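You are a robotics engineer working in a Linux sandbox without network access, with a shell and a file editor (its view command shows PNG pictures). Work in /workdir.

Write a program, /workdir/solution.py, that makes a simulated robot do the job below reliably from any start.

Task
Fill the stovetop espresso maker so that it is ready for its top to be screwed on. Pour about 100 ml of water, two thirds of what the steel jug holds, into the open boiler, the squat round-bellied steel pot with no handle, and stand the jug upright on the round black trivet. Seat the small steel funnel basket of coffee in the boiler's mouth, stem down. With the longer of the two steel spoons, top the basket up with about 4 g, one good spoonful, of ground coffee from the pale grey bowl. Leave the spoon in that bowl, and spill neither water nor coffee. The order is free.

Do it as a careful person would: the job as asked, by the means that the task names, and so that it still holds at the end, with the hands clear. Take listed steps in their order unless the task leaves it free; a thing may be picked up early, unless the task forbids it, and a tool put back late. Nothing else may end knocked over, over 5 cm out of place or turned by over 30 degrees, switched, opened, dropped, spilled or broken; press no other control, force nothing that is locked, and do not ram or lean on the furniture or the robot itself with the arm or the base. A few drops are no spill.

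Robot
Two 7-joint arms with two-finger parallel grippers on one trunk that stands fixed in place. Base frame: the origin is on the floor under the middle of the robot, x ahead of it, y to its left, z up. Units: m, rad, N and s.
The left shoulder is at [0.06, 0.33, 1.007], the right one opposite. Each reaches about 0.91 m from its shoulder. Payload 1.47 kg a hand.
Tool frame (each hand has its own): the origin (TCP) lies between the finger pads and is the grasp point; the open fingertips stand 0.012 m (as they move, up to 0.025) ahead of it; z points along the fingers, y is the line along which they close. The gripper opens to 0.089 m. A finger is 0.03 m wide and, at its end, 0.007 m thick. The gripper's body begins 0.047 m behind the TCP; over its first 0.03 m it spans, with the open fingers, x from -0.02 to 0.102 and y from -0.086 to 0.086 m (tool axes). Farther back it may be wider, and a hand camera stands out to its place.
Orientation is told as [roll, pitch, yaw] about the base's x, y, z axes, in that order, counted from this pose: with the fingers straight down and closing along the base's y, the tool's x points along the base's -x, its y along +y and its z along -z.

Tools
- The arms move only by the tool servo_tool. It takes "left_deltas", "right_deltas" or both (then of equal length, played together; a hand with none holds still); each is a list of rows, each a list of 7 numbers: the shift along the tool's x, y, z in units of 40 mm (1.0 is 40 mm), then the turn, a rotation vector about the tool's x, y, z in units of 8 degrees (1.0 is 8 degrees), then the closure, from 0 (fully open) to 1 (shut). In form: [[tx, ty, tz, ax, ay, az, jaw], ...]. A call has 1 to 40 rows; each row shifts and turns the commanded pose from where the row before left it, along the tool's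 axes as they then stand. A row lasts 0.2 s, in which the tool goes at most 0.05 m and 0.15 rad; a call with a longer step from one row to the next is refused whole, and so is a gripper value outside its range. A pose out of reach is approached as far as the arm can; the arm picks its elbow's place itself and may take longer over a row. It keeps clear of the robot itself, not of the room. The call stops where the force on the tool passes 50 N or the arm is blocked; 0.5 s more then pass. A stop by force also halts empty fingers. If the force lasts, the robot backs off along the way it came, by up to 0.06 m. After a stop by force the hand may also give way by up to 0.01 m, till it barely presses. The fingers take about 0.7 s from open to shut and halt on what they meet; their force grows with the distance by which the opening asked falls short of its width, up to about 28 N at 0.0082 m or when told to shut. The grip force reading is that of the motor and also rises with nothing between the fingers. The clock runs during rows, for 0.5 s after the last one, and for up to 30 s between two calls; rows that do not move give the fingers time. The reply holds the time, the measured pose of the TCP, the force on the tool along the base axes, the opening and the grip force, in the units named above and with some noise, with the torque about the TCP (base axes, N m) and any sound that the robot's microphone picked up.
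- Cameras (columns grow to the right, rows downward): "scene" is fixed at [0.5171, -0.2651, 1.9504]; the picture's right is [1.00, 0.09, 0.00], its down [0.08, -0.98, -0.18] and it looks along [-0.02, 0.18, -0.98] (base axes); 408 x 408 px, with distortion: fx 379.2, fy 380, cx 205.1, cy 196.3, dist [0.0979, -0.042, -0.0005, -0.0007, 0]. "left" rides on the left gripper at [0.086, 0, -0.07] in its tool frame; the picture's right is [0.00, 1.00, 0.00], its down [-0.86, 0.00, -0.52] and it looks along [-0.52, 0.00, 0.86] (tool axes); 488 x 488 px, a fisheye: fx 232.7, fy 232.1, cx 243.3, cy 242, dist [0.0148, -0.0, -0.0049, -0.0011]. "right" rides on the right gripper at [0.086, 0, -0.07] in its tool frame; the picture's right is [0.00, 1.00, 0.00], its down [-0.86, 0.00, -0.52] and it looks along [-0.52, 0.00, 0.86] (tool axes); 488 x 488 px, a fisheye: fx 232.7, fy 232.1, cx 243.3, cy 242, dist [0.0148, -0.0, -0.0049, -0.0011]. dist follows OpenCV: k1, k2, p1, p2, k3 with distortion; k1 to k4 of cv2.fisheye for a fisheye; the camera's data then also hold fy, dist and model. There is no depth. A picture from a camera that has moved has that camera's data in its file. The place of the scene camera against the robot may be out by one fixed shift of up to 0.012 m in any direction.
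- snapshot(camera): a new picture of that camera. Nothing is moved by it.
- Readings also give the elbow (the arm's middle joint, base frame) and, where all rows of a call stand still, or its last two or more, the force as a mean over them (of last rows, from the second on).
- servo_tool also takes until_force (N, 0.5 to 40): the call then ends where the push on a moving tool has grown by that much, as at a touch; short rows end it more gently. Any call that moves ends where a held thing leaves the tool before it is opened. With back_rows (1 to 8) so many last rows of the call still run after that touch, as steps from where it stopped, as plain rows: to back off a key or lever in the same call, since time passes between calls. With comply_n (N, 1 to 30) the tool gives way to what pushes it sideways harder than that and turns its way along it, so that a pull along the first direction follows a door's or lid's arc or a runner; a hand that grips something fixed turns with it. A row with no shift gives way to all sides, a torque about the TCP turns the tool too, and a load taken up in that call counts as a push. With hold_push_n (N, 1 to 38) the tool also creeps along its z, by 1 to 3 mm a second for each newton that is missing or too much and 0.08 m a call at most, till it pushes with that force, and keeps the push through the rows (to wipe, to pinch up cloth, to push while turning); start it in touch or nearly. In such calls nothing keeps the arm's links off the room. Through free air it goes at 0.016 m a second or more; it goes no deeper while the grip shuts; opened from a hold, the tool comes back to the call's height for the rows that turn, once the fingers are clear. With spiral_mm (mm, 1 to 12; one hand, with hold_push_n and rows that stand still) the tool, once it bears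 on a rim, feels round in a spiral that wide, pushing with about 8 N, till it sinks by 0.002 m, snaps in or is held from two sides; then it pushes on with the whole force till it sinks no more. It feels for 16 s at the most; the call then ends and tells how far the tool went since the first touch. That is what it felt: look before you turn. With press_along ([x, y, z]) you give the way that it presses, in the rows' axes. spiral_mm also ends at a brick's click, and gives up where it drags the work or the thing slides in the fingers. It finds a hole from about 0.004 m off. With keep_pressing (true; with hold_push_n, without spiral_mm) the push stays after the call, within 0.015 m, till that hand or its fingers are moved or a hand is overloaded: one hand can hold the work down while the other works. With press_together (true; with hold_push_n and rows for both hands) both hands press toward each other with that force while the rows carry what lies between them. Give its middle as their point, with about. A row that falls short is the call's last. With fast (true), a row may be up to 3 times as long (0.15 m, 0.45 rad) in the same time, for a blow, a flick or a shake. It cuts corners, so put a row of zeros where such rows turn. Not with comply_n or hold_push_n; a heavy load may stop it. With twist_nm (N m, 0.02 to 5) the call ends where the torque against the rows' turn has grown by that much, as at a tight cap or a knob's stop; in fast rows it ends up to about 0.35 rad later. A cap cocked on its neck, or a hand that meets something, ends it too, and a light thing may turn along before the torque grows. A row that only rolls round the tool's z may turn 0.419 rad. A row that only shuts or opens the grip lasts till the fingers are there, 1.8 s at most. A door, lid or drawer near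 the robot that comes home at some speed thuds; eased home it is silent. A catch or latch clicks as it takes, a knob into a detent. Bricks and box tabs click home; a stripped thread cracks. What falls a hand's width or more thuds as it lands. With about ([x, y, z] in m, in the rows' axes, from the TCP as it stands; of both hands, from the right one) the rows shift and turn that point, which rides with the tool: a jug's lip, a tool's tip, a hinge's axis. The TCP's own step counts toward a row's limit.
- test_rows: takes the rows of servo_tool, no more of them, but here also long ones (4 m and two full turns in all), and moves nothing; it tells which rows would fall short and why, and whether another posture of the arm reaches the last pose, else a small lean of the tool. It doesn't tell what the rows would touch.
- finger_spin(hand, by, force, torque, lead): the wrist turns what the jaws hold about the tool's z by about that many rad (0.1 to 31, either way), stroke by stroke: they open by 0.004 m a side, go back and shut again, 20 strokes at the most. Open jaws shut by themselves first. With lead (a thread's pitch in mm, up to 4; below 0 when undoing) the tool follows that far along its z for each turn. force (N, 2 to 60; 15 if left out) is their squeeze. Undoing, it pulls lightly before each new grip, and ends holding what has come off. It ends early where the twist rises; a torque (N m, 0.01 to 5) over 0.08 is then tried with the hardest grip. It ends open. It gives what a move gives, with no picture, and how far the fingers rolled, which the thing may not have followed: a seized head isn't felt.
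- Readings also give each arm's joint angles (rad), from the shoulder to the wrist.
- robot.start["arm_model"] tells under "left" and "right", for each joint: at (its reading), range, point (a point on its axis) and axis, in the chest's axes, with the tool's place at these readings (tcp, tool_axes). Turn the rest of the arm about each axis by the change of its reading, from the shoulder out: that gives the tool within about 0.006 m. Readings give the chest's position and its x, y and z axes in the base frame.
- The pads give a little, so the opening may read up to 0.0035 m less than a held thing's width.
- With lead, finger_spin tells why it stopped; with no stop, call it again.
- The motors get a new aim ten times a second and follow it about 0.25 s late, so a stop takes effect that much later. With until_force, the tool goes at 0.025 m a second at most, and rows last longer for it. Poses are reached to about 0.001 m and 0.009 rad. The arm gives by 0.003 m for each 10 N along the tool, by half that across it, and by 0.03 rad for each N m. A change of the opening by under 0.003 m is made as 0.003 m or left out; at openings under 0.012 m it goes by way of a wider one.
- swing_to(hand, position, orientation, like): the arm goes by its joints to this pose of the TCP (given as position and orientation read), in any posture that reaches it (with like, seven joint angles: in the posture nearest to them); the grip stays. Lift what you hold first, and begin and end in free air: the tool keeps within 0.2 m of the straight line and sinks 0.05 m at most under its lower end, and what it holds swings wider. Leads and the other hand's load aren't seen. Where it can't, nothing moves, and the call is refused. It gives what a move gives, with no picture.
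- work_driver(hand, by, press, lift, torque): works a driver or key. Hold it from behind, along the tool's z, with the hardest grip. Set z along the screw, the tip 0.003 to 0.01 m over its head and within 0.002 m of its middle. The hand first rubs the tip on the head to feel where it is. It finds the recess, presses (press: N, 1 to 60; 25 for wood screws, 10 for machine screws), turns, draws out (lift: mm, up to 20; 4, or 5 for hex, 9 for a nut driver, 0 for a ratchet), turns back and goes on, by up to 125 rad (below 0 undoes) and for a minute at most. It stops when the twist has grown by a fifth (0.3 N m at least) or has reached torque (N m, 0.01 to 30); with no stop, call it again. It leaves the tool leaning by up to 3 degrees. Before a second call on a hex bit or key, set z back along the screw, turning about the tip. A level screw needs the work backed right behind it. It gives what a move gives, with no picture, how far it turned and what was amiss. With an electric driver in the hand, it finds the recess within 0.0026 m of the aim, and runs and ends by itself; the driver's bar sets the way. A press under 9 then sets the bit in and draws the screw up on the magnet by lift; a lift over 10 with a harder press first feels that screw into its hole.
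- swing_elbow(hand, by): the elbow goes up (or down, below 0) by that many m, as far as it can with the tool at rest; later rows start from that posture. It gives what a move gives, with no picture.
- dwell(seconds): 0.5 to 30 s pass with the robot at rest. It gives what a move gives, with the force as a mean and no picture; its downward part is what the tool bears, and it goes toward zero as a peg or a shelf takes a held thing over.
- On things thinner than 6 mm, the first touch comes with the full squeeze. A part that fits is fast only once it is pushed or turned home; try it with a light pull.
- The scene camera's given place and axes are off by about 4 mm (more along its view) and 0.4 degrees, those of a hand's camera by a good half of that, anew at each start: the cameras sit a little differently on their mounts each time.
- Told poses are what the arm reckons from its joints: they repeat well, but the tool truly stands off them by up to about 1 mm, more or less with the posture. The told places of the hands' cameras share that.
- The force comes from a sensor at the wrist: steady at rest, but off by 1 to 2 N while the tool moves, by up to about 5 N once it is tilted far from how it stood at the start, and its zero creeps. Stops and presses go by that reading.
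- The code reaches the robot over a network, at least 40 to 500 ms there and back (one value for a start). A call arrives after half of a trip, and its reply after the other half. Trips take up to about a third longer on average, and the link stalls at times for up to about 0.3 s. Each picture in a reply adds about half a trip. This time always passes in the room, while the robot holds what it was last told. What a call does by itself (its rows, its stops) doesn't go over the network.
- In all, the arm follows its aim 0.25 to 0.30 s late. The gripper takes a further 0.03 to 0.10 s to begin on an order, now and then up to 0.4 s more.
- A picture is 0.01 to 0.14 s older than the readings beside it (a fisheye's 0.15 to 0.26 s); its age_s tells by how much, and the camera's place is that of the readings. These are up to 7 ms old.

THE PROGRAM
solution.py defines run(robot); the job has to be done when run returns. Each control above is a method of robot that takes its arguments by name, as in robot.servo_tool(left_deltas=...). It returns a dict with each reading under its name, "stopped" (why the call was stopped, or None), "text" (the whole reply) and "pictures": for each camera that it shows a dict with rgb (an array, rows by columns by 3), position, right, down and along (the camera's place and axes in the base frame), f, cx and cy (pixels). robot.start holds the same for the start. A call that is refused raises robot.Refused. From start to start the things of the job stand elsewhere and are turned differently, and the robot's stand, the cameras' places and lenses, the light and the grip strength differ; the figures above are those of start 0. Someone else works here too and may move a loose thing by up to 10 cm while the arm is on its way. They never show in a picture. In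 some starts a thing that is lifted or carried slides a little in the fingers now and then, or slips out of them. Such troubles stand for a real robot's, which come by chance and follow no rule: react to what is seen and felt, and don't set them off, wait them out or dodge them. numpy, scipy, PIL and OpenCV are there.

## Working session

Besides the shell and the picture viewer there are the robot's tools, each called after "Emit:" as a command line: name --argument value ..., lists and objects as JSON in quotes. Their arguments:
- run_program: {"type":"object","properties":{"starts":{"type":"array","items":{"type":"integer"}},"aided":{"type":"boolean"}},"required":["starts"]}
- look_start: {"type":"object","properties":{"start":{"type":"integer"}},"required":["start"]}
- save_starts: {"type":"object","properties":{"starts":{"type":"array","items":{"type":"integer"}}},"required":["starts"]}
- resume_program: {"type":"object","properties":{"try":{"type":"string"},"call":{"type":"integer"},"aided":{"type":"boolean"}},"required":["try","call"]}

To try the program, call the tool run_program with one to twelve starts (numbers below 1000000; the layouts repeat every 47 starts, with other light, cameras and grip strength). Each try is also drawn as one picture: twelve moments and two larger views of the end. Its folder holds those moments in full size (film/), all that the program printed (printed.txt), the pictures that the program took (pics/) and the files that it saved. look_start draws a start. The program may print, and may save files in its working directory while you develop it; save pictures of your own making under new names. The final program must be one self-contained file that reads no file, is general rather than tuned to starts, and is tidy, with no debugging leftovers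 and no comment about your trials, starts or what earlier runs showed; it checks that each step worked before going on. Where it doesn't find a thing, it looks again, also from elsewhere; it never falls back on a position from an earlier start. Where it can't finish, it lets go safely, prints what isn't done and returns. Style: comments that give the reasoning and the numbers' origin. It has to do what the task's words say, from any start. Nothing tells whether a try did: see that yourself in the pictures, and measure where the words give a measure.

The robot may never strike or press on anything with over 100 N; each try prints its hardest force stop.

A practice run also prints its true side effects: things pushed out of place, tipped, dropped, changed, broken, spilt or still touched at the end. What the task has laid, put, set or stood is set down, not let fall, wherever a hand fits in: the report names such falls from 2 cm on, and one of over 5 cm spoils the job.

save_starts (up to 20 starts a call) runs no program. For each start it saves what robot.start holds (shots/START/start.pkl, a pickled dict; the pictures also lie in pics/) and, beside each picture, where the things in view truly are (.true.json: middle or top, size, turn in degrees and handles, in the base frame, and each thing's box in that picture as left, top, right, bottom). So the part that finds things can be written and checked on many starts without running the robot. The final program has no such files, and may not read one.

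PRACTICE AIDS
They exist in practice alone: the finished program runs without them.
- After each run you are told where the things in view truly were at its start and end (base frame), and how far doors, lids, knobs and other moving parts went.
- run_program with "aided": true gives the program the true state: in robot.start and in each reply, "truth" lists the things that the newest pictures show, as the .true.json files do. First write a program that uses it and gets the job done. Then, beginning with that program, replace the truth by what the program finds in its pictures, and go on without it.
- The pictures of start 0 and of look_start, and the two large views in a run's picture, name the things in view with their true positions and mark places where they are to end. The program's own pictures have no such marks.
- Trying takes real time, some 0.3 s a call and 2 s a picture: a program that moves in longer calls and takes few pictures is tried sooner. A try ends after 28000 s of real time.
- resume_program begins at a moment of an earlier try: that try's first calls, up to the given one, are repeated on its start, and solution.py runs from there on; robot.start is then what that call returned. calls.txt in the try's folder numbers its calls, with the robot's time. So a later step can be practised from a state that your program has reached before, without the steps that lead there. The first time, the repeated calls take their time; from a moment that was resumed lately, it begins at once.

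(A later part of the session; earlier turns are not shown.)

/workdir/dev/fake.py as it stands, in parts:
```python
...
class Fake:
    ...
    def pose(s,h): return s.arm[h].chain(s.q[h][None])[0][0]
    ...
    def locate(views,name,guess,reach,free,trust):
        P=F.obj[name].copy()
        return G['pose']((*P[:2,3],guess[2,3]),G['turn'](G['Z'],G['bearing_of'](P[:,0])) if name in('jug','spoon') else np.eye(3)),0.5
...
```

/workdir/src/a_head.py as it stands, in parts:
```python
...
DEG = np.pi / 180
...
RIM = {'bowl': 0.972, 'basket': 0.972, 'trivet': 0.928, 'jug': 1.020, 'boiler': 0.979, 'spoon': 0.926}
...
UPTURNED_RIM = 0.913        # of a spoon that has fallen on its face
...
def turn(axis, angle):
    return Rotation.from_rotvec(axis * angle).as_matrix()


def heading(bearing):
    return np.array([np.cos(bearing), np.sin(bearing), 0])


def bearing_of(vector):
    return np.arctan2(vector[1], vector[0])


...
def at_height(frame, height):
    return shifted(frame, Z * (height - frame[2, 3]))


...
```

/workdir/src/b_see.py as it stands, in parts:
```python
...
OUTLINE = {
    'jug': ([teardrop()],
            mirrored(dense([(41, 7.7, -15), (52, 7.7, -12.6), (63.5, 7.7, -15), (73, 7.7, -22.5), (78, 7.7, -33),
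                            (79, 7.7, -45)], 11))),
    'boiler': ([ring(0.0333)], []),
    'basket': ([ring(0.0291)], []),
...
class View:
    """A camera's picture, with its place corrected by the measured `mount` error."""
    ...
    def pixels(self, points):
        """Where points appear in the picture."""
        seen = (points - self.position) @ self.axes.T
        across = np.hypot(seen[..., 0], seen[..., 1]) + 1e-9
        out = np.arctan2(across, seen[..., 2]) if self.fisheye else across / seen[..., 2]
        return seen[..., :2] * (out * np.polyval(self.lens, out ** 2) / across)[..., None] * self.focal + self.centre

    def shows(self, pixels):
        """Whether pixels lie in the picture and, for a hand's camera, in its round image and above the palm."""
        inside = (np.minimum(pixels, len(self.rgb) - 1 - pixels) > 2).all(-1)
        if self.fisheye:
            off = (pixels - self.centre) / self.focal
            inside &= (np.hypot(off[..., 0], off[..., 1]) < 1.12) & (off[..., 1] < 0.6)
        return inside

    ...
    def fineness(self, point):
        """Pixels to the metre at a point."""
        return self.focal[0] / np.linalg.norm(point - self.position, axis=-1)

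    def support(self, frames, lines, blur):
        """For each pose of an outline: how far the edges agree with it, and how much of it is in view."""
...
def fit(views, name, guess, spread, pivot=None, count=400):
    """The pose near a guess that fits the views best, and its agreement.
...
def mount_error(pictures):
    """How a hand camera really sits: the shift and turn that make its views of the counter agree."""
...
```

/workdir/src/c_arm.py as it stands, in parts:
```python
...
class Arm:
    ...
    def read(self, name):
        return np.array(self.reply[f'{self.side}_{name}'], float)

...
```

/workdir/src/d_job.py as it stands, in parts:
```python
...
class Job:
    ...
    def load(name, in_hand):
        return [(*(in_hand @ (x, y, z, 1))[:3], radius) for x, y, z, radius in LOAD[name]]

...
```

Emit:
run_program --starts '[150,151,153,154,155,156,157,158,159,160,161,162]'

```text
start 150: the program ran to its end; ended at 492 s after 299 calls; force stops 0; side effects: none; picture: runs/073_start150/film.png
truly, at the start (base frame, m): steel milk jug middle [0.423, -0.295, 0.965], turned 11.0 degrees; espresso maker boiler middle [0.372, -0.025, 0.944], turned -88.0 degrees; trivet top [0.678, -0.374, 0.928], turned 83.0 degrees; coffee funnel basket middle [0.459, 0.318, 0.941], turned 134.0 degrees; moka pot top [0.372, -0.025, 0.914], turned -88.0 degrees; spoon middle [0.691, -0.094, 0.921], turned 126.0 degrees; cereal bowl middle [0.738, 0.177, 0.942], turned -129.0 degrees
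truly, at the end (base frame, m): steel milk jug middle [0.659, -0.365, 0.983], turned 164.0 degrees; espresso maker boiler middle [0.373, -0.025, 0.944], turned -88.0 degrees; coffee funnel basket middle [0.373, -0.025, 0.948], turned 163.0 degrees; moka pot top [0.373, -0.025, 0.914], turned -88.0 degrees; spoon middle [0.708, 0.143, 0.968], turned 44.0 degrees; cereal bowl middle [0.738, 0.177, 0.942], turned -129.0 degrees
truly, parts that move: espresso maker lid turns from 0 (shut) to 108 (open) degrees: -0 at the start, -0 to -0 on the way, -0 at the end; swing-top jar clasp turns from 0 (shut) to 75 (open) degrees: 33 at the start, 33 to 33 on the way, 33 at the end; swing-top jar lid turns from 0 (shut) to 192 (open) degrees: 192 at the start, 192 to 192 on the way, 192 at the end; oven mode dial turns from 0 (shut) to 270 (open) degrees: 0 at the start, 0 to 0 on the way, 0 at the end; oven temperature dial turns from 0 (shut) to 260 (open) degrees: 0 at the start, 0 to 0 on the way, 0 at the end
The espresso maker is ready for its top, with about 101 ml of water in it.

start 151: the program ran to its end; ended at 429 s after 257 calls; force stops 0; side effects: none; picture: runs/073_start151/film.png
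truly, at the start (base frame, m): steel milk jug middle [0.494, -0.254, 0.965], turned -45.0 degrees; espresso maker boiler middle [0.455, 0.265, 0.944], turned 87.0 degrees; trivet top [0.719, -0.332, 0.928], turned -163.0 degrees; coffee funnel basket middle [0.405, 0.104, 0.941], turned -26.0 degrees; moka pot top [0.455, 0.265, 0.914], turned 87.0 degrees; spoon middle [0.827, -0.122, 0.921], turned 1.0 degrees; cereal bowl middle [0.763, 0.159, 0.942], turned 104.0 degrees; oven mode dial middle [0.375, 0.37, 0.802], turned to 0.0 degrees (shut 0.0, open 270.0); oven temperature dial middle [0.375, 0.03, 0.802], turned to 0.0 degrees (shut 0.0, open 260.0)
truly, at the end (base frame, m): steel milk jug middle [0.702, -0.337, 0.983], turned -151.0 degrees; espresso maker boiler middle [0.455, 0.264, 0.944], turned 87.0 degrees; trivet top [0.719, -0.332, 0.928], turned -163.0 degrees; coffee funnel basket middle [0.456, 0.264, 0.948], turned 0.0 degrees; moka pot top [0.455, 0.264, 0.914], turned 87.0 degrees; spoon middle [0.722, 0.118, 0.968], turned 44.0 degrees; cereal bowl middle [0.763, 0.159, 0.942], turned 104.0 degrees
truly, parts that move: oven mode dial turns from 0 (shut) to 270 (open) degrees: 0 at the start, 0 to 0 on the way, 0 at the end; oven temperature dial turns from 0 (shut) to 260 (open) degrees: 0 at the start, 0 to 0 on the way, 0 at the end; espresso maker lid turns from 0 (shut) to 108 (open) degrees: -0 at the start, -0 to -0 on the way, -0 at the end; oven door turns from 0 (shut) to 88 (open) degrees: -0 at the start, -0 to -0 on the way, -0 at the end; swing-top jar lid turns from 0 (shut) to 192 (open) degrees: 192 at the start, 192 to 192 on the way, 192 at the end; swing-top jar clasp turns from 0 (shut) to 75 (open) degrees: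 33 at the start, 33 to 33 on the way, 33 at the end
The espresso maker is ready for its top, with about 101 ml of water in it.

start 153: the program ran to its end; ended at 362 s after 228 calls; force stops 0; side effects: none; picture: runs/073_start153/film.png
truly, at the start (base frame, m): steel milk jug middle [0.389, -0.053, 0.965], turned 142.0 degrees; espresso maker boiler middle [0.548, 0.168, 0.945], turned -90.0 degrees; trivet top [0.592, -0.283, 0.928], turned -160.0 degrees; coffee funnel basket middle [0.423, 0.407, 0.941], turned 104.0 degrees; moka pot top [0.549, 0.168, 0.915], turned -90.0 degrees; spoon middle [0.644, -0.022, 0.921], turned -62.0 degrees; cereal bowl middle [0.731, 0.166, 0.942], turned 75.0 degrees; trivet middle [0.592, -0.283, 0.919], turned -160.0 degrees
truly, at the end (base frame, m): steel milk jug middle [0.574, -0.289, 0.983], turned -166.0 degrees; espresso maker boiler middle [0.548, 0.168, 0.945], turned -90.0 degrees; trivet top [0.592, -0.283, 0.928], turned -160.0 degrees; coffee funnel basket middle [0.548, 0.168, 0.949], turned 97.0 degrees; spoon middle [0.696, 0.201, 0.967], turned -46.0 degrees; cereal bowl middle [0.731, 0.166, 0.942], turned 76.0 degrees
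truly, parts that move: espresso maker lid turns from 0 (shut) to 108 (open) degrees: -0 at the start, -0 to -0 on the way, -0 at the end; cloth cupboard drawer slides from 0 (shut) to 475 (open) mm: 0 at the start, 0 to 0 on the way, 0 at the end; swing-top jar lid turns from 0 (shut) to 192 (open) degrees: 192 at the start, 192 to 192 on the way, 192 at the end; swing-top jar clasp turns from 0 (shut) to 75 (open) degrees: 33 at the start, 33 to 33 on the way, 33 at the end
The espresso maker is ready for its top, with about 98 ml of water in it.

start 154: the program ran to its end; ended at 411 s after 257 calls; force stops 0; side effects: none; picture: runs/073_start154/film.png
truly, at the start (base frame, m): steel milk jug middle [0.359, -0.131, 0.965], turned 136.0 degrees; espresso maker boiler middle [0.396, 0.11, 0.944], turned 15.0 degrees; trivet top [0.607, -0.369, 0.928], turned -64.0 degrees; coffee funnel basket middle [0.408, 0.353, 0.941], turned -62.0 degrees; moka pot top [0.396, 0.11, 0.914], turned 15.0 degrees; spoon middle [0.655, -0.13, 0.921], turned 104.0 degrees; cereal bowl middle [0.616, 0.194, 0.942], turned -100.0 degrees; trivet middle [0.607, -0.369, 0.919], turned -64.0 degrees
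truly, at the end (base frame, m): steel milk jug middle [0.588, -0.372, 0.983], turned 179.0 degrees; espresso maker boiler middle [0.395, 0.11, 0.944], turned 15.0 degrees; trivet top [0.607, -0.369, 0.928], turned -64.0 degrees; coffee funnel basket middle [0.395, 0.111, 0.948], turned -84.0 degrees; moka pot top [0.395, 0.11, 0.914], turned 15.0 degrees; spoon middle [0.603, 0.238, 0.968], turned -75.0 degrees; cereal bowl middle [0.616, 0.194, 0.942], turned -100.0 degrees; sponge middle [0.61, -0.58, 0.926]; trivet middle [0.607, -0.369, 0.919], turned -64.0 degrees
truly, parts that move: espresso maker lid turns from 0 (shut) to 108 (open) degrees: -0 at the start, -0 to -0 on the way, -0 at the end; swing-top jar lid turns from 0 (shut) to 192 (open) degrees: 192 at the start, 192 to 192 on the way, 192 at the end; swing-top jar clasp turns from 0 (shut) to 75 (open) degrees: 33 at the start, 33 to 33 on the way, 33 at the end
The espresso maker is ready for its top, with about 95 ml of water in it.

start 155: the program ran to its end; ended at 387 s after 228 calls; force stops 0; side effects: none; picture: runs/073_start155/film.png
truly, at the start (base frame, m): steel milk jug middle [0.375, 0.072, 0.965], turned -26.0 degrees; espresso maker boiler middle [0.461, 0.305, 0.944], turned 10.0 degrees; trivet top [0.608, -0.321, 0.928], turned 78.0 degrees; coffee funnel basket middle [0.541, 0.186, 0.941], turned -1.0 degrees; moka pot top [0.461, 0.305, 0.914], turned 10.0 degrees; spoon middle [0.77, -0.013, 0.921], turned 4.0 degrees; cereal bowl middle [0.681, 0.282, 0.942], turned -138.0 degrees; trivet middle [0.608, -0.321, 0.919], turned 78.0 degrees
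truly, at the end (base frame, m): steel milk jug middle [0.586, -0.318, 0.983], turned 180.0 degrees; espresso maker boiler middle [0.461, 0.305, 0.944], turned 10.0 degrees; trivet top [0.608, -0.321, 0.928], turned 78.0 degrees; coffee funnel basket middle [0.461, 0.306, 0.948], turned 27.0 degrees; moka pot top [0.461, 0.305, 0.914], turned 10.0 degrees; spoon middle [0.657, 0.321, 0.968], turned -58.0 degrees; cereal bowl middle [0.681, 0.282, 0.942], turned -138.0 degrees
truly, parts that move: espresso maker lid turns from 0 (shut) to 108 (open) degrees: -0 at the start, -0 to -0 on the way, -0 at the end; rear right ring knob turns from 0 (shut) to 285 (open) degrees: 0 at the start, 0 to 0 on the way, 0 at the end; swing-top jar clasp turns from 0 (shut) to 75 (open) degrees: 33 at the start, 33 to 33 on the way, 33 at the end; front right ring knob turns from 0 (shut) to 285 (open) degrees: 0 at the start, 0 to 0 on the way, 0 at the end; timer start key slides from 0 (shut) to 2 (open) mm: -0 at the start, -0 to -0 on the way, -0 at the end; swing-top jar lid turns from 0 (shut) to 192 (open) degrees: 192 at the start, 192 to 192 on the way, 192 at the end
The espresso maker is ready for its top, with about 102 ml of water in it.

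start 156: the program ran to its end; ended at 367 s after 228 calls; force stops 0; side effects: none; picture: runs/073_start156/film.png
truly, at the start (base frame, m): steel milk jug middle [0.526, -0.101, 0.965], turned -106.0 degrees; espresso maker boiler middle [0.359, 0.064, 0.944], turned -112.0 degrees; trivet top [0.611, -0.307, 0.928], turned 5.0 degrees; coffee funnel basket middle [0.522, 0.226, 0.941], turned 143.0 degrees; moka pot top [0.359, 0.064, 0.914], turned -112.0 degrees; spoon middle [0.735, -0.047, 0.921], turned -95.0 degrees; cereal bowl middle [0.696, 0.228, 0.942], turned -10.0 degrees
truly, at the end (base frame, m): steel milk jug middle [0.591, -0.304, 0.983], turned -179.0 degrees; espresso maker boiler middle [0.359, 0.065, 0.944], turned -112.0 degrees; trivet top [0.611, -0.307, 0.928], turned 5.0 degrees; coffee funnel basket middle [0.359, 0.064, 0.948], turned 118.0 degrees; moka pot top [0.359, 0.065, 0.914], turned -112.0 degrees; spoon middle [0.691, 0.278, 0.968], turned -85.0 degrees; cereal bowl middle [0.696, 0.228, 0.942], turned -10.0 degrees
truly, parts that move: espresso maker lid turns from 0 (shut) to 108 (open) degrees: -0 at the start, -0 to -0 on the way, -0 at the end; rear right ring knob turns from 0 (shut) to 285 (open) degrees: 0 at the start, 0 to 0 on the way, 0 at the end; front right ring knob turns from 0 (shut) to 285 (open) degrees: 0 at the start, 0 to 0 on the way, 0 at the end; swing-top jar lid turns from 0 (shut) to 192 (open) degrees: 192 at the start, 192 to 192 on the way, 192 at the end; timer dial turns from 0 (shut) to 300 (open) degrees: 0 at the start, 0 to 0 on the way, 0 at the end; swing-top jar clasp turns from 0 (shut) to 75 (open) degrees: 33 at the start, 33 to 33 on the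 way, 33 at the end
The espresso maker is ready for its top, with about 100 ml of water in it.

start 157: the program ran to its end; ended at 441 s after 228 calls; force stops 0; side effects: none; picture: runs/073_start157/film.png
truly, at the start (base frame, m): steel milk jug middle [0.345, -0.155, 0.965], turned -12.0 degrees; espresso maker boiler middle [0.336, 0.097, 0.944], turned -179.0 degrees; trivet top [0.562, -0.252, 0.928], turned -122.0 degrees; coffee funnel basket middle [0.395, 0.309, 0.941], turned -65.0 degrees; moka pot top [0.336, 0.097, 0.914], turned -179.0 degrees; spoon middle [0.609, 0.014, 0.921], turned -8.0 degrees; cereal bowl middle [0.646, 0.235, 0.942], turned 112.0 degrees; trivet middle [0.562, -0.252, 0.919], turned -122.0 degrees
truly, at the end (base frame, m): steel milk jug middle [0.546, -0.257, 0.983], turned -166.0 degrees; espresso maker boiler middle [0.336, 0.097, 0.944], turned -179.0 degrees; trivet top [0.562, -0.252, 0.928], turned -122.0 degrees; coffee funnel basket middle [0.337, 0.096, 0.948], turned -98.0 degrees; moka pot top [0.336, 0.097, 0.914], turned -179.0 degrees; spoon middle [0.636, 0.278, 0.968], turned -74.0 degrees; cereal bowl middle [0.646, 0.235, 0.942], turned 112.0 degrees; sponge middle [0.61, -0.48, 0.926]
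truly, parts that move: espresso maker lid turns from 0 (shut) to 108 (open) degrees: -0 at the start, -0 to -0 on the way, -0 at the end; cloth cupboard drawer slides from 0 (shut) to 475 (open) mm: 0 at the start, 0 to 0 on the way, 0 at the end; oven door turns from 0 (shut) to 88 (open) degrees: -0 at the start, -0 to -0 on the way, -0 at the end; swing-top jar clasp turns from 0 (shut) to 75 (open) degrees: 33 at the start, 33 to 33 on the way, 33 at the end; swing-top jar lid turns from 0 (shut) to 192 (open) degrees: 192 at the start, 192 to 192 on the way, 192 at the end
The espresso maker is ready for its top, with about 101 ml of water in it.

start 158: the program ran to its end; ended at 376 s after 208 calls; force stops 0; side effects: none; picture: runs/073_start158/film.png
truly, at the start (base frame, m): steel milk jug middle [0.365, -0.216, 0.965], turned 178.0 degrees; espresso maker boiler middle [0.411, 0.11, 0.944], turned -83.0 degrees; trivet top [0.579, -0.307, 0.928], turned 110.0 degrees; coffee funnel basket middle [0.453, 0.43, 0.941], turned -104.0 degrees; moka pot top [0.411, 0.11, 0.914], turned -83.0 degrees; spoon middle [0.729, -0.021, 0.921], turned -78.0 degrees; cereal bowl middle [0.609, 0.186, 0.942], turned 102.0 degrees; trivet middle [0.579, -0.307, 0.919], turned 110.0 degrees
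truly, at the end (base frame, m): steel milk jug middle [0.559, -0.305, 0.983], turned -180.0 degrees; espresso maker boiler middle [0.411, 0.11, 0.944], turned -83.0 degrees; trivet top [0.579, -0.307, 0.928], turned 110.0 degrees; coffee funnel basket middle [0.41, 0.111, 0.948], turned -148.0 degrees; moka pot top [0.411, 0.11, 0.914], turned -83.0 degrees; spoon middle [0.596, 0.231, 0.968], turned -75.0 degrees; cereal bowl middle [0.609, 0.186, 0.942], turned 102.0 degrees; sponge middle [0.61, -0.48, 0.926]; trivet middle [0.579, -0.307, 0.919], turned 110.0 degrees
truly, parts that move: espresso maker lid turns from 0 (shut) to 108 (open) degrees: -0 at the start, -0 to -0 on the way, -0 at the end; rear right ring knob turns from 0 (shut) to 285 (open) degrees: 0 at the start, 0 to 0 on the way, 0 at the end; front right ring knob turns from 0 (shut) to 285 (open) degrees: 0 at the start, 0 to 0 on the way, 0 at the end; swing-top jar clasp turns from 0 (shut) to 75 (open) degrees: 33 at the start, 33 to 33 on the way, 33 at the end; swing-top jar lid turns from 0 (shut) to 192 (open) degrees: 192 at the start, 192 to 192 on the way, 192 at the end
The espresso maker is ready for its top, with about 99 ml of water in it.

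start 159: the program ran to its end; ended at 474 s after 291 calls; force stops 0; side effects: none; picture: runs/073_start159/film.png
truly, at the start (base frame, m): steel milk jug middle [0.522, -0.164, 0.965], turned -90.0 degrees; espresso maker boiler middle [0.55, 0.06, 0.944], turned -67.0 degrees; trivet top [0.697, -0.382, 0.928], turned -90.0 degrees; coffee funnel basket middle [0.45, 0.42, 0.941], turned -163.0 degrees; moka pot top [0.55, 0.06, 0.914], turned -67.0 degrees; spoon middle [0.837, -0.07, 0.921], turned 143.0 degrees; cereal bowl middle [0.741, 0.239, 0.942], turned -64.0 degrees
truly, at the end (base frame, m): steel milk jug middle [0.68, -0.388, 0.983], turned -166.0 degrees; espresso maker boiler middle [0.55, 0.06, 0.944], turned -67.0 degrees; trivet top [0.697, -0.382, 0.928], turned -90.0 degrees; coffee funnel basket middle [0.55, 0.06, 0.948], turned 147.0 degrees; moka pot top [0.55, 0.06, 0.914], turned -67.0 degrees; spoon middle [0.541, 0.327, 0.919], turned 87.0 degrees; cereal bowl middle [0.741, 0.239, 0.942], turned -64.0 degrees
truly, parts that move: oven mode dial turns from 0 (shut) to 270 (open) degrees: 0 at the start, 0 to 0 on the way, 0 at the end; oven temperature dial turns from 0 (shut) to 260 (open) degrees: 0 at the start, 0 to 0 on the way, 0 at the end; espresso maker lid turns from 0 (shut) to 108 (open) degrees: -0 at the start, -0 to -0 on the way, -0 at the end; swing-top jar clasp turns from 0 (shut) to 75 (open) degrees: 33 at the start, 33 to 33 on the way, 33 at the end; rear right ring knob turns from 0 (shut) to 285 (open) degrees: 0 at the start, 0 to 0 on the way, 0 at the end; front right ring knob turns from 0 (shut) to 285 (open) degrees: 0 at the start, 0 to 0 on the way, 0 at the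 end
Setback: the left hand was stopped: stopped in row 3 (left hand): the held thing left the tool; the commanded pose is now the measured one.
Setback: neither arm has a way to move the spoon.
Setback: neither arm has a way to move the spoon.
Setback: neither arm has a way to move the spoon.
Setback: neither arm has a way to move the spoon.
Not done: top up the coffee; leave the spoon in the bowl.

start 160: the program ran to its end; ended at 439 s after 252 calls; force stops 0; side effects: none; picture: runs/073_start160/film.png
truly, at the start (base frame, m): steel milk jug middle [0.432, -0.143, 0.965], turned -173.0 degrees; espresso maker boiler middle [0.529, 0.012, 0.944], turned -2.0 degrees; trivet top [0.635, -0.377, 0.928], turned 9.0 degrees; coffee funnel basket middle [0.468, 0.191, 0.941], turned 58.0 degrees; moka pot top [0.529, 0.012, 0.914], turned -2.0 degrees; spoon middle [0.739, -0.149, 0.921], turned -152.0 degrees; cereal bowl middle [0.721, 0.224, 0.942], turned -149.0 degrees; trivet middle [0.635, -0.377, 0.919], turned 9.0 degrees
truly, at the end (base frame, m): steel milk jug middle [0.618, -0.365, 0.983], turned 150.0 degrees; espresso maker boiler middle [0.529, 0.013, 0.944], turned -2.0 degrees; trivet top [0.635, -0.377, 0.928], turned 9.0 degrees; coffee funnel basket middle [0.53, 0.013, 0.948], turned 67.0 degrees; moka pot top [0.529, 0.013, 0.914], turned -2.0 degrees; spoon middle [0.689, 0.257, 0.968], turned -46.0 degrees; cereal bowl middle [0.721, 0.224, 0.942], turned -149.0 degrees
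truly, parts that move: espresso maker lid turns from 0 (shut) to 108 (open) degrees: -0 at the start, -0 to -0 on the way, -0 at the end; swing-top jar lid turns from 0 (shut) to 192 (open) degrees: 192 at the start, 192 to 192 on the way, 192 at the end; swing-top jar clasp turns from 0 (shut) to 75 (open) degrees: 33 at the start, 33 to 33 on the way, 33 at the end
The espresso maker is ready for its top, with about 98 ml of water in it.

start 161: the program ran to its end; ended at 452 s after 283 calls; force stops 0; side effects: none; picture: runs/073_start161/film.png
truly, at the start (base frame, m): steel milk jug middle [0.403, -0.264, 0.965], turned 34.0 degrees; espresso maker boiler middle [0.419, 0.213, 0.944], turned 67.0 degrees; trivet top [0.623, -0.33, 0.928], turned -179.0 degrees; coffee funnel basket middle [0.376, -0.015, 0.941], turned -77.0 degrees; moka pot top [0.419, 0.213, 0.914], turned 67.0 degrees; spoon middle [0.716, -0.101, 0.921], turned 44.0 degrees; cereal bowl middle [0.734, 0.149, 0.942], turned -59.0 degrees
truly, at the end (base frame, m): steel milk jug middle [0.602, -0.327, 0.983], turned -180.0 degrees; espresso maker boiler middle [0.42, 0.212, 0.944], turned 67.0 degrees; trivet top [0.623, -0.33, 0.928], turned -179.0 degrees; coffee funnel basket middle [0.42, 0.212, 0.948], turned -77.0 degrees; moka pot top [0.42, 0.212, 0.914], turned 67.0 degrees; spoon middle [0.722, 0.195, 0.969], turned -73.0 degrees; cereal bowl middle [0.734, 0.149, 0.942], turned -59.0 degrees
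truly, parts that move: espresso maker lid turns from 0 (shut) to 108 (open) degrees: -0 at the start, -0 to -0 on the way, -0 at the end; swing-top jar lid turns from 0 (shut) to 192 (open) degrees: 192 at the start, 192 to 192 on the way, 192 at the end; swing-top jar clasp turns from 0 (shut) to 75 (open) degrees: 33 at the start, 33 to 33 on the way, 33 at the end
The espresso maker is ready for its top, with about 99 ml of water in it.

start 162: the program ran to its end; ended at 437 s after 285 calls; force stops 0; side effects: none; picture: runs/073_start162/film.png
truly, at the start (base frame, m): steel milk jug middle [0.51, -0.231, 0.965], turned 19.0 degrees; espresso maker boiler middle [0.553, -0.071, 0.944], turned 28.0 degrees; trivet top [0.709, -0.382, 0.928], turned 102.0 degrees; coffee funnel basket middle [0.402, 0.103, 0.941], turned -141.0 degrees; moka pot top [0.553, -0.071, 0.914], turned 28.0 degrees; spoon middle [0.767, -0.123, 0.921], turned -83.0 degrees; cereal bowl middle [0.804, 0.067, 0.942], turned -73.0 degrees
truly, at the end (base frame, m): steel milk jug middle [0.695, -0.37, 0.983], turned 150.0 degrees; espresso maker boiler middle [0.553, -0.072, 0.944], turned 27.0 degrees; trivet top [0.709, -0.382, 0.928], turned 101.0 degrees; coffee funnel basket middle [0.553, -0.072, 0.948], turned -153.0 degrees; moka pot top [0.553, -0.072, 0.914], turned 27.0 degrees; spoon middle [0.779, 0.107, 0.968], turned -59.0 degrees; cereal bowl middle [0.804, 0.067, 0.942], turned -73.0 degrees
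truly, parts that move: oven mode dial turns from 0 (shut) to 270 (open) degrees: 0 at the start, 0 to 0 on the way, 0 at the end; oven temperature dial turns from 0 (shut) to 260 (open) degrees: 0 at the start, 0 to 0 on the way, 0 at the end; oven door turns from 0 (shut) to 88 (open) degrees: -0 at the start, -0 to -0 on the way, -0 at the end; espresso maker lid turns from 0 (shut) to 108 (open) degrees: -0 at the start, -0 to -0 on the way, -0 at the end; swing-top jar clasp turns from 0 (shut) to 75 (open) degrees: 33 at the start, 33 to 33 on the way, 33 at the end; swing-top jar lid turns from 0 (shut) to 192 (open) degrees: 192 at the start, 192 to 192 on the way, 192 at the end; timer start key slides from 0 (shut) to 2 (open) mm: -0 at the start, -0 to -0 on the way, -0 at the end; rear right ring knob turns from 0 (shut) to 285 (open) degrees: 0 at the start, 0 to 0 on the way, 0 at the end
The espresso maker is ready for its top, with about 100 ml of water in it.
```

```bash
cd /workdir; for d in runs/073_*; do echo "$d: $(cat $d/printed.txt | cut -c1-150)"; done
```

```text
runs/073_start150: The espresso maker is ready for its top, with about 101 ml of water in it.
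runs/073_start151: The espresso maker is ready for its top, with about 101 ml of water in it.
runs/073_start153: The espresso maker is ready for its top, with about 98 ml of water in it.
runs/073_start154: The espresso maker is ready for its top, with about 95 ml of water in it.
runs/073_start155: The espresso maker is ready for its top, with about 102 ml of water in it.
runs/073_start156: The espresso maker is ready for its top, with about 100 ml of water in it.
runs/073_start157: The espresso maker is ready for its top, with about 101 ml of water in it.
runs/073_start158: The espresso maker is ready for its top, with about 99 ml of water in it.
runs/073_start159: Setback: the left hand was stopped: stopped in row 3 (left hand): the held thing left the tool; the commanded pose is now the measured one.
Setback: neither arm has a way to move the spoon.
Setback: neither arm has a way to move the spoon.
Setback: neither arm has a way to move the spoon.
Setback: neither arm has a way to move the spoon.
Not done: top up the coffee; leave the spoon in the bowl.
runs/073_start160: The espresso maker is ready for its top, with about 98 ml of water in it.
runs/073_start161: The espresso maker is ready for its top, with about 99 ml of water in it.
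runs/073_start162: The espresso maker is ready for its top, with about 100 ml of water in it.
```

View /workdir/runs/073_start159/film.png

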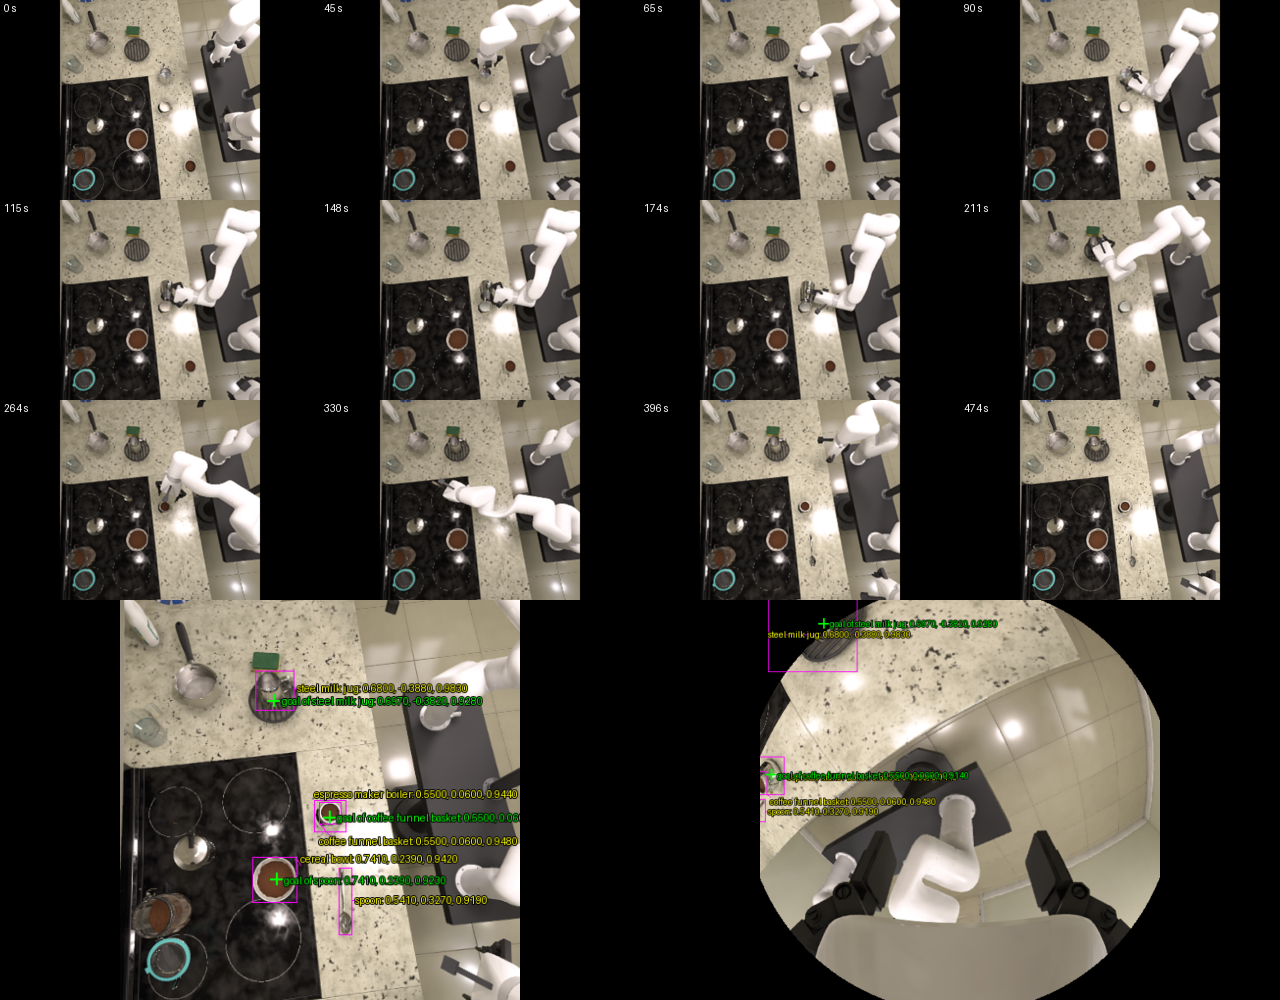

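```bash
cd /workdir; sed -n '175,291p' runs/073_start159/calls.txt | awk '{printf "%s:%s:%s ", $1,$2,substr($4,1,5)}'; echo; ls runs/073_start159/pics | grep png | tail -34 | tr '\n' ' '
```

```text
175:293.9:swing 176:294.1:test_ 177:294.2:snaps 178:296.2:servo 179:296.4:snaps 180:299.1:servo 181:302.7:swing 182:302.9:test_ 183:308.3:swing 184:308.5:test_ 185:308.7:snaps 186:311.4:servo 187:311.8:snaps 188:314.5:servo 189:314.7:snaps 190:317.5:servo 191:320.6:servo 192:321.5:servo 193:322.6:servo 194:323.6:servo 195:324.7:servo 196:325.8:servo 197:327.5:servo 198:329.9:servo 199:332.3:swing 200:332.6:test_ 201:333.8:servo 202:335.3:servo 203:337.0:servo 204:338.8:swing 205:338.9:test_ 206:339.1:snaps 207:342.1:swing 208:342.3:test_ 209:342.5:snaps 210:344.1:swing 211:344.3:test_ 212:344.5:snaps 213:346.7:swing 214:346.8:test_ 215:352.5:swing 216:352.7:test_ 217:352.8:snaps 218:355.3:swing 219:355.5:test_ 220:355.7:snaps 221:357.4:swing 222:357.5:test_ 223:357.7:snaps 224:375.5:swing 225:375.7:test_ 226:379.5:swing 227:379.6:test_ 228:379.8:snaps 229:382.7:swing 230:382.9:test_ 231:383.0:snaps 232:384.7:swing 233:384.8:test_ 234:385.0:snaps 235:387.2:swing 236:387.4:test_ 237:390.5:swing 238:390.6:test_ 239:390.8:snaps 240:393.9:swing 241:394.0:test_ 242:394.2:snaps 243:396.5:swing 244:396.7:test_ 245:396.9:snaps 246:404.7:swing 247:404.9:test_ 248:409.3:swing 249:409.5:test_ 250:409.6:snaps 251:412.7:swing 252:412.9:test_ 253:413.0:snaps 254:414.8:swing 255:415.0:test_ 256:415.2:snaps 257:417.7:swing 258:417.9:test_ 259:423.4:swing 260:423.5:test_ 261:423.7:snaps 262:427.1:swing 263:427.3:test_ 264:427.6:snaps 265:429.3:swing 266:429.4:test_ 267:429.6:snaps 268:436.8:swing 269:437.0:test_ 270:444.1:swing 271:444.3:test_ 272:444.5:snaps 273:448.7:swing 274:448.9:test_ 275:449.0:snaps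 276:451.0:swing 277:451.2:test_ 278:451.4:snaps 279:454.5:swing 280:454.7:test_ 281:458.2:swing 282:458.4:test_ 283:458.6:snaps 284:462.3:swing 285:462.4:test_ 286:462.6:snaps 287:465.8:swing 288:466.0:test_ 289:466.2:snaps 290:473.8:swing 291:474.0:test_ 
167_left.png 172_left.png 174_left.png 186_left.png 188_left.png 208_left.png 210_left.png 216_left.png 219_left.png 221_left.png 239_left.png 242_left.png 245_left.png 251_right.png 254_right.png 257_right.png 263_left.png 266_left.png 269_left.png 274_right.png 277_right.png 281_right.png 286_left.png 289_left.png 292_left.png 298_right.png 301_right.png 304_right.png 310_left.png 313_left.png 316_left.png 321_right.png 324_right.png 327_right.png 
```

```bash
cd /workdir; cat runs/073_start159/pics/239_left.json | cut -c1-600; cat > tmp/rp.py <<'E'
import json,glob,sys,numpy as np,cv2
from PIL import Image
exec(''.join(open(f'src/{f}.py').read() for f in('a_head','b_see','c_arm','d_job')))
np.set_printoptions(precision=3,suppress=True)
def pic(d,n):
    j=json.load(open(f'{d}/pics/{n}.json')); j['rgb']=np.array(Image.open(f'{d}/pics/{n}.png').convert('RGB')); return j
d='runs/073_start159'
names=sorted((f.split('/')[-1][:-4] for f in glob.glob(d+'/pics/*.png')),key=lambda s:int(s.split('_')[0]))
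print(names[:12])
E
python tmp/rp.py
```

```text
{"position": [0.4067, 0.1982, 1.2447], "right": [-0.9845, 0.1751, 0.0014], "down": [0.1639, 0.9183, 0.3604], "along": [0.0618, 0.3551, -0.9328], "f": 232.7, "cx": 243.3, "cy": 242.0, "fy": 232.1, "dist": [0.0148, -0.0, -0.0049, -0.0011], "model": "fisheye", "age_s": 0.231}
['000_scene', '000_left', '000_right', '005_left', '009_left', '012_left', '018_right', '022_right', '025_right', '029_right', '031_right', '034_right']
```

```bash
cd /workdir; cat >> tmp/rp.py <<'E'
M={'left':mount_error([pic(d,n) for n in('000_left','005_left','009_left','012_left')]),'right':mount_error([pic(d,n) for n in('000_right','018_right','022_right','025_right')])}
V=lambda n:View(pic(d,n),M[n.split('_')[1]])
things={'boiler':pose((.55,.06,.981)),'bowl':pose((.741,.239,.972)),'jug':pose((.697,-.383,1.038)),'trivet':pose((.697,-.382,.928))}
free=lambda p:0.25<p[0]<0.97 and abs(p[1])<0.55 and all(np.linalg.norm(t[:2,3]-p[:2])>0.055 for n,t in things.items() if n!='trivet')
true=pose(np.array((.541,.327,.924))+0.065*heading(87*DEG),turn(Z,87*DEG))
i=names.index('239_left')
for k in range(4):
    vs=[V(n) for n in names[i+6*k:i+6*k+6]]
    for nm,h in(('spoon',RIM['spoon']),('upturned spoon',UPTURNED_RIM)):
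        f,s=locate(vs,nm,pose((.6,.34,h)),0.5,free,0); print(k,nm,f[:3,3],round(bearing_of(f[:,0])/DEG),round(s,2), 'at truth',round(fit(vs[:3],nm,at_height(true,h),(.003,.003,0,8*DEG,0,3*DEG))[1],2))
ims=[pic(d,n)['rgb'] for n in names[i-3:i+3]]
cv2.imwrite('tmp/a.png',np.vstack([np.hstack(ims[:3]),np.hstack(ims[3:])])[...,::-1])
E
OMP_NUM_THREADS=1 python tmp/rp.py
```

```text
['000_scene', '000_left', '000_right', '005_left', '009_left', '012_left', '018_right', '022_right', '025_right', '029_right', '031_right', '034_right']
0 spoon [0.94  0.543 0.926] -166 0.41 at truth 0.4
0 upturned spoon [0.652 0.19  0.913] 75 0.29 at truth 0.3
1 spoon [0.941 0.544 0.926] -167 0.41 at truth 0.39
1 upturned spoon [ 0.913 -0.008  0.913] -50 0.31 at truth 0.3
2 spoon [0.954 0.547 0.926] -168 0.41 at truth 0.39
2 upturned spoon [0.652 0.191 0.913] 75 0.29 at truth 0.3
3 spoon [0.957 0.543 0.926] -166 0.39 at truth 0.39
3 upturned spoon [ 0.918 -0.005  0.913] -47 0.31 at truth 0.3
```

View /workdir/tmp/a.png

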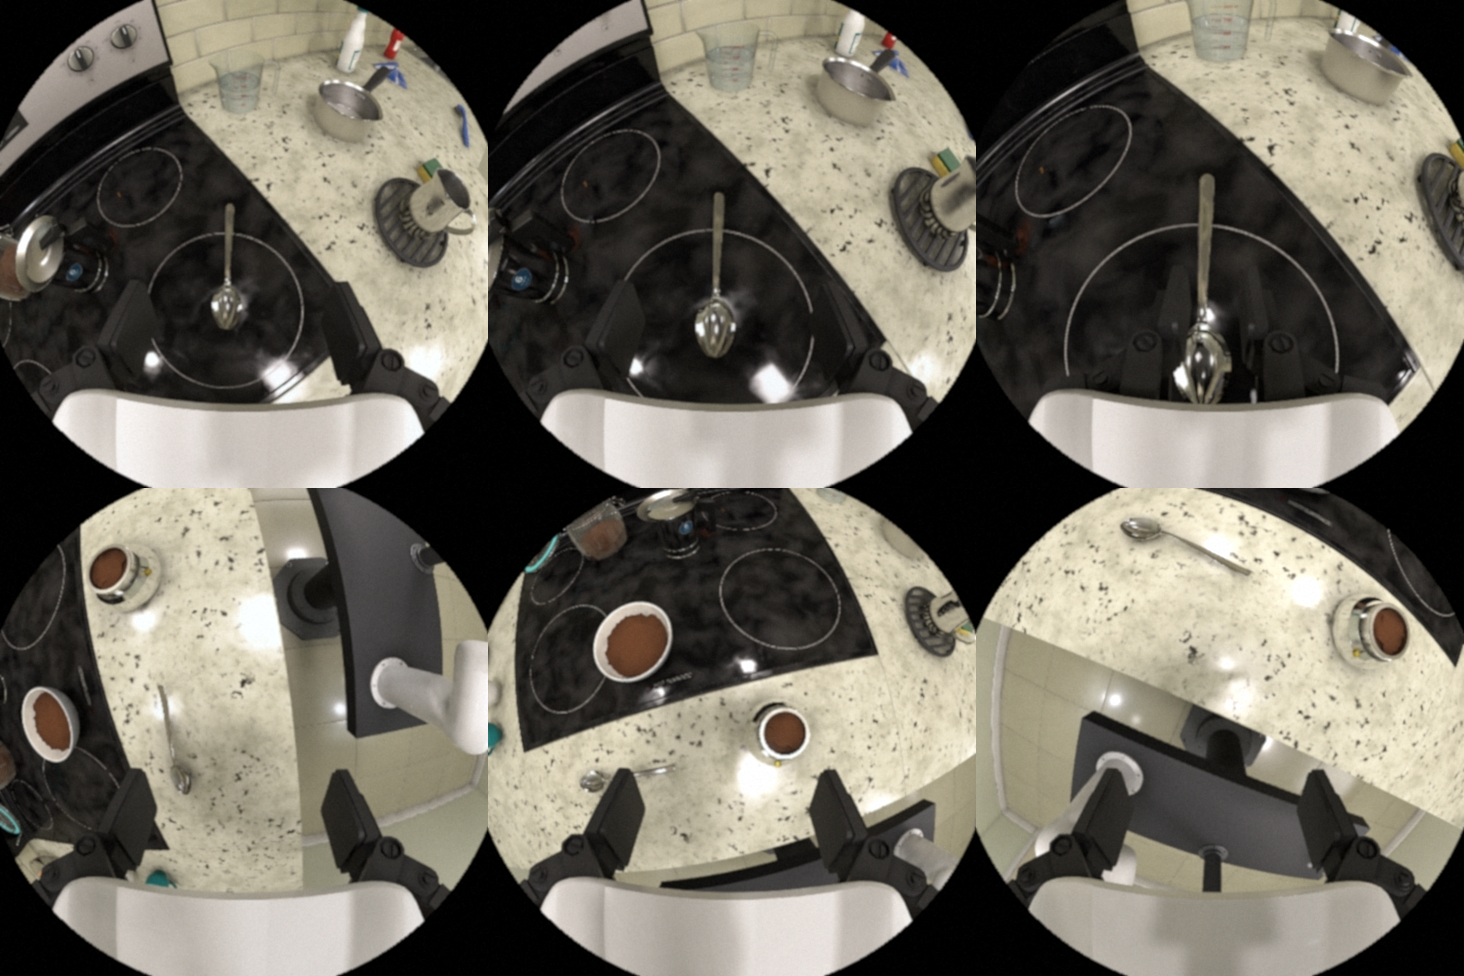

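```bash
cd /workdir; nproc; cat > tmp/fs.py <<'E'
import pickle,glob,sys,json,numpy as np
from PIL import Image
exec(''.join(open(f'src/{f}.py').read() for f in('a_head','b_see')))
def surveys(d):
    L=pickle.load(open(d+'/log.pkl','rb')); st=L[0]['start']
    T=[e for e in L if e['tag'].endswith('tour')]
    M={c:mount_error([st['pictures'][c]]+[e['pic'] for e in T if e['cam']==c][:3]) for c in('left','right')}
    out=[];cur=[]
    for e in T:
        cur.append(e)
        if 'found' in e:
            if 'spoon' in e['found']: out.append(([View(x['pic'],M[x['cam']]) for x in cur],e['truth']))
            cur=[]
    return out
def stats(views,frame,name):
    pl=frame[:3,3]; vs=sorted((v for v in views if v.shows(v.pixels(pl))),key=lambda v:-v.fineness(pl))[:5]
    rows=[]
    for v in vs:
        a,sa=v.support(frame[None],OUTLINE[name][0],0.001); b,sb=v.support(frame[None],OUTLINE[name][1],0.001)
        rows.append((v.fineness(pl),a[0],sa[0],b[0],sb[0]))
    return rows
def scan(views,truth_xy,others):
    res=[]
    for name,h in(('spoon',RIM['spoon']),('upturned spoon',UPTURNED_RIM)):
        taken=[]
        for k in range(3):
            free=lambda p:0.25<p[0]<0.97 and abs(p[1])<0.55 and all(np.linalg.norm(o-p[:2])>0.055 for o in others+taken)
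            f,s=locate(views,name,pose((-5,0,h)) @ pose((5.6,0,0)),0.5,free,0)
            if f is None: break
            seeing=sorted((v for v in views if v.shows(v.pixels(f[:3,3]))),key=lambda v:-v.fineness(f[:3,3]))[:5]
            f2,s2=fit(seeing,name,f,(0.001,0.001,0,8*DEG,0,1*DEG),count=60)
            res.append(dict(name=name,xy=f[:2,3],yaw=bearing_of(f[:,0]),score=s,miss=np.linalg.norm(f[:2,3]-truth_xy),rows=stats(views,f2,name))); taken.append(f[:2,3])
    return res
if __name__=='__main__':
    k=int(sys.argv[1]); ds=sorted(glob.glob('runs/06[679]_*')+glob.glob('runs/07[12]_*'))[k::2]; R=[]
    for d in ds:
        try: S=surveys(d)
        except Exception as e: print(d,e); continue
        for views,T in S:
            t=T['spoon']; xy=np.array(t['centre'][:2])+0.065*heading(t['yaw']*DEG)[:2]
            others=[np.array(T[n].get('top',T[n].get('centre'))[:2]) for n in('cereal bowl','moka pot','steel milk jug','coffee funnel basket') if n in T]
            R.append((d,t,scan(views,xy,others)))
        pickle.dump(R,open(f'tmp/fs{k}.pkl','wb'))
E
export OMP_NUM_THREADS=1; time (python -W ignore tmp/fs.py 0 & python -W ignore tmp/fs.py 1; wait)
```

```text
2
Still running in the background as job /tmp/bash_jobs.1000/941e69adaa39 (pid 17105).
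```

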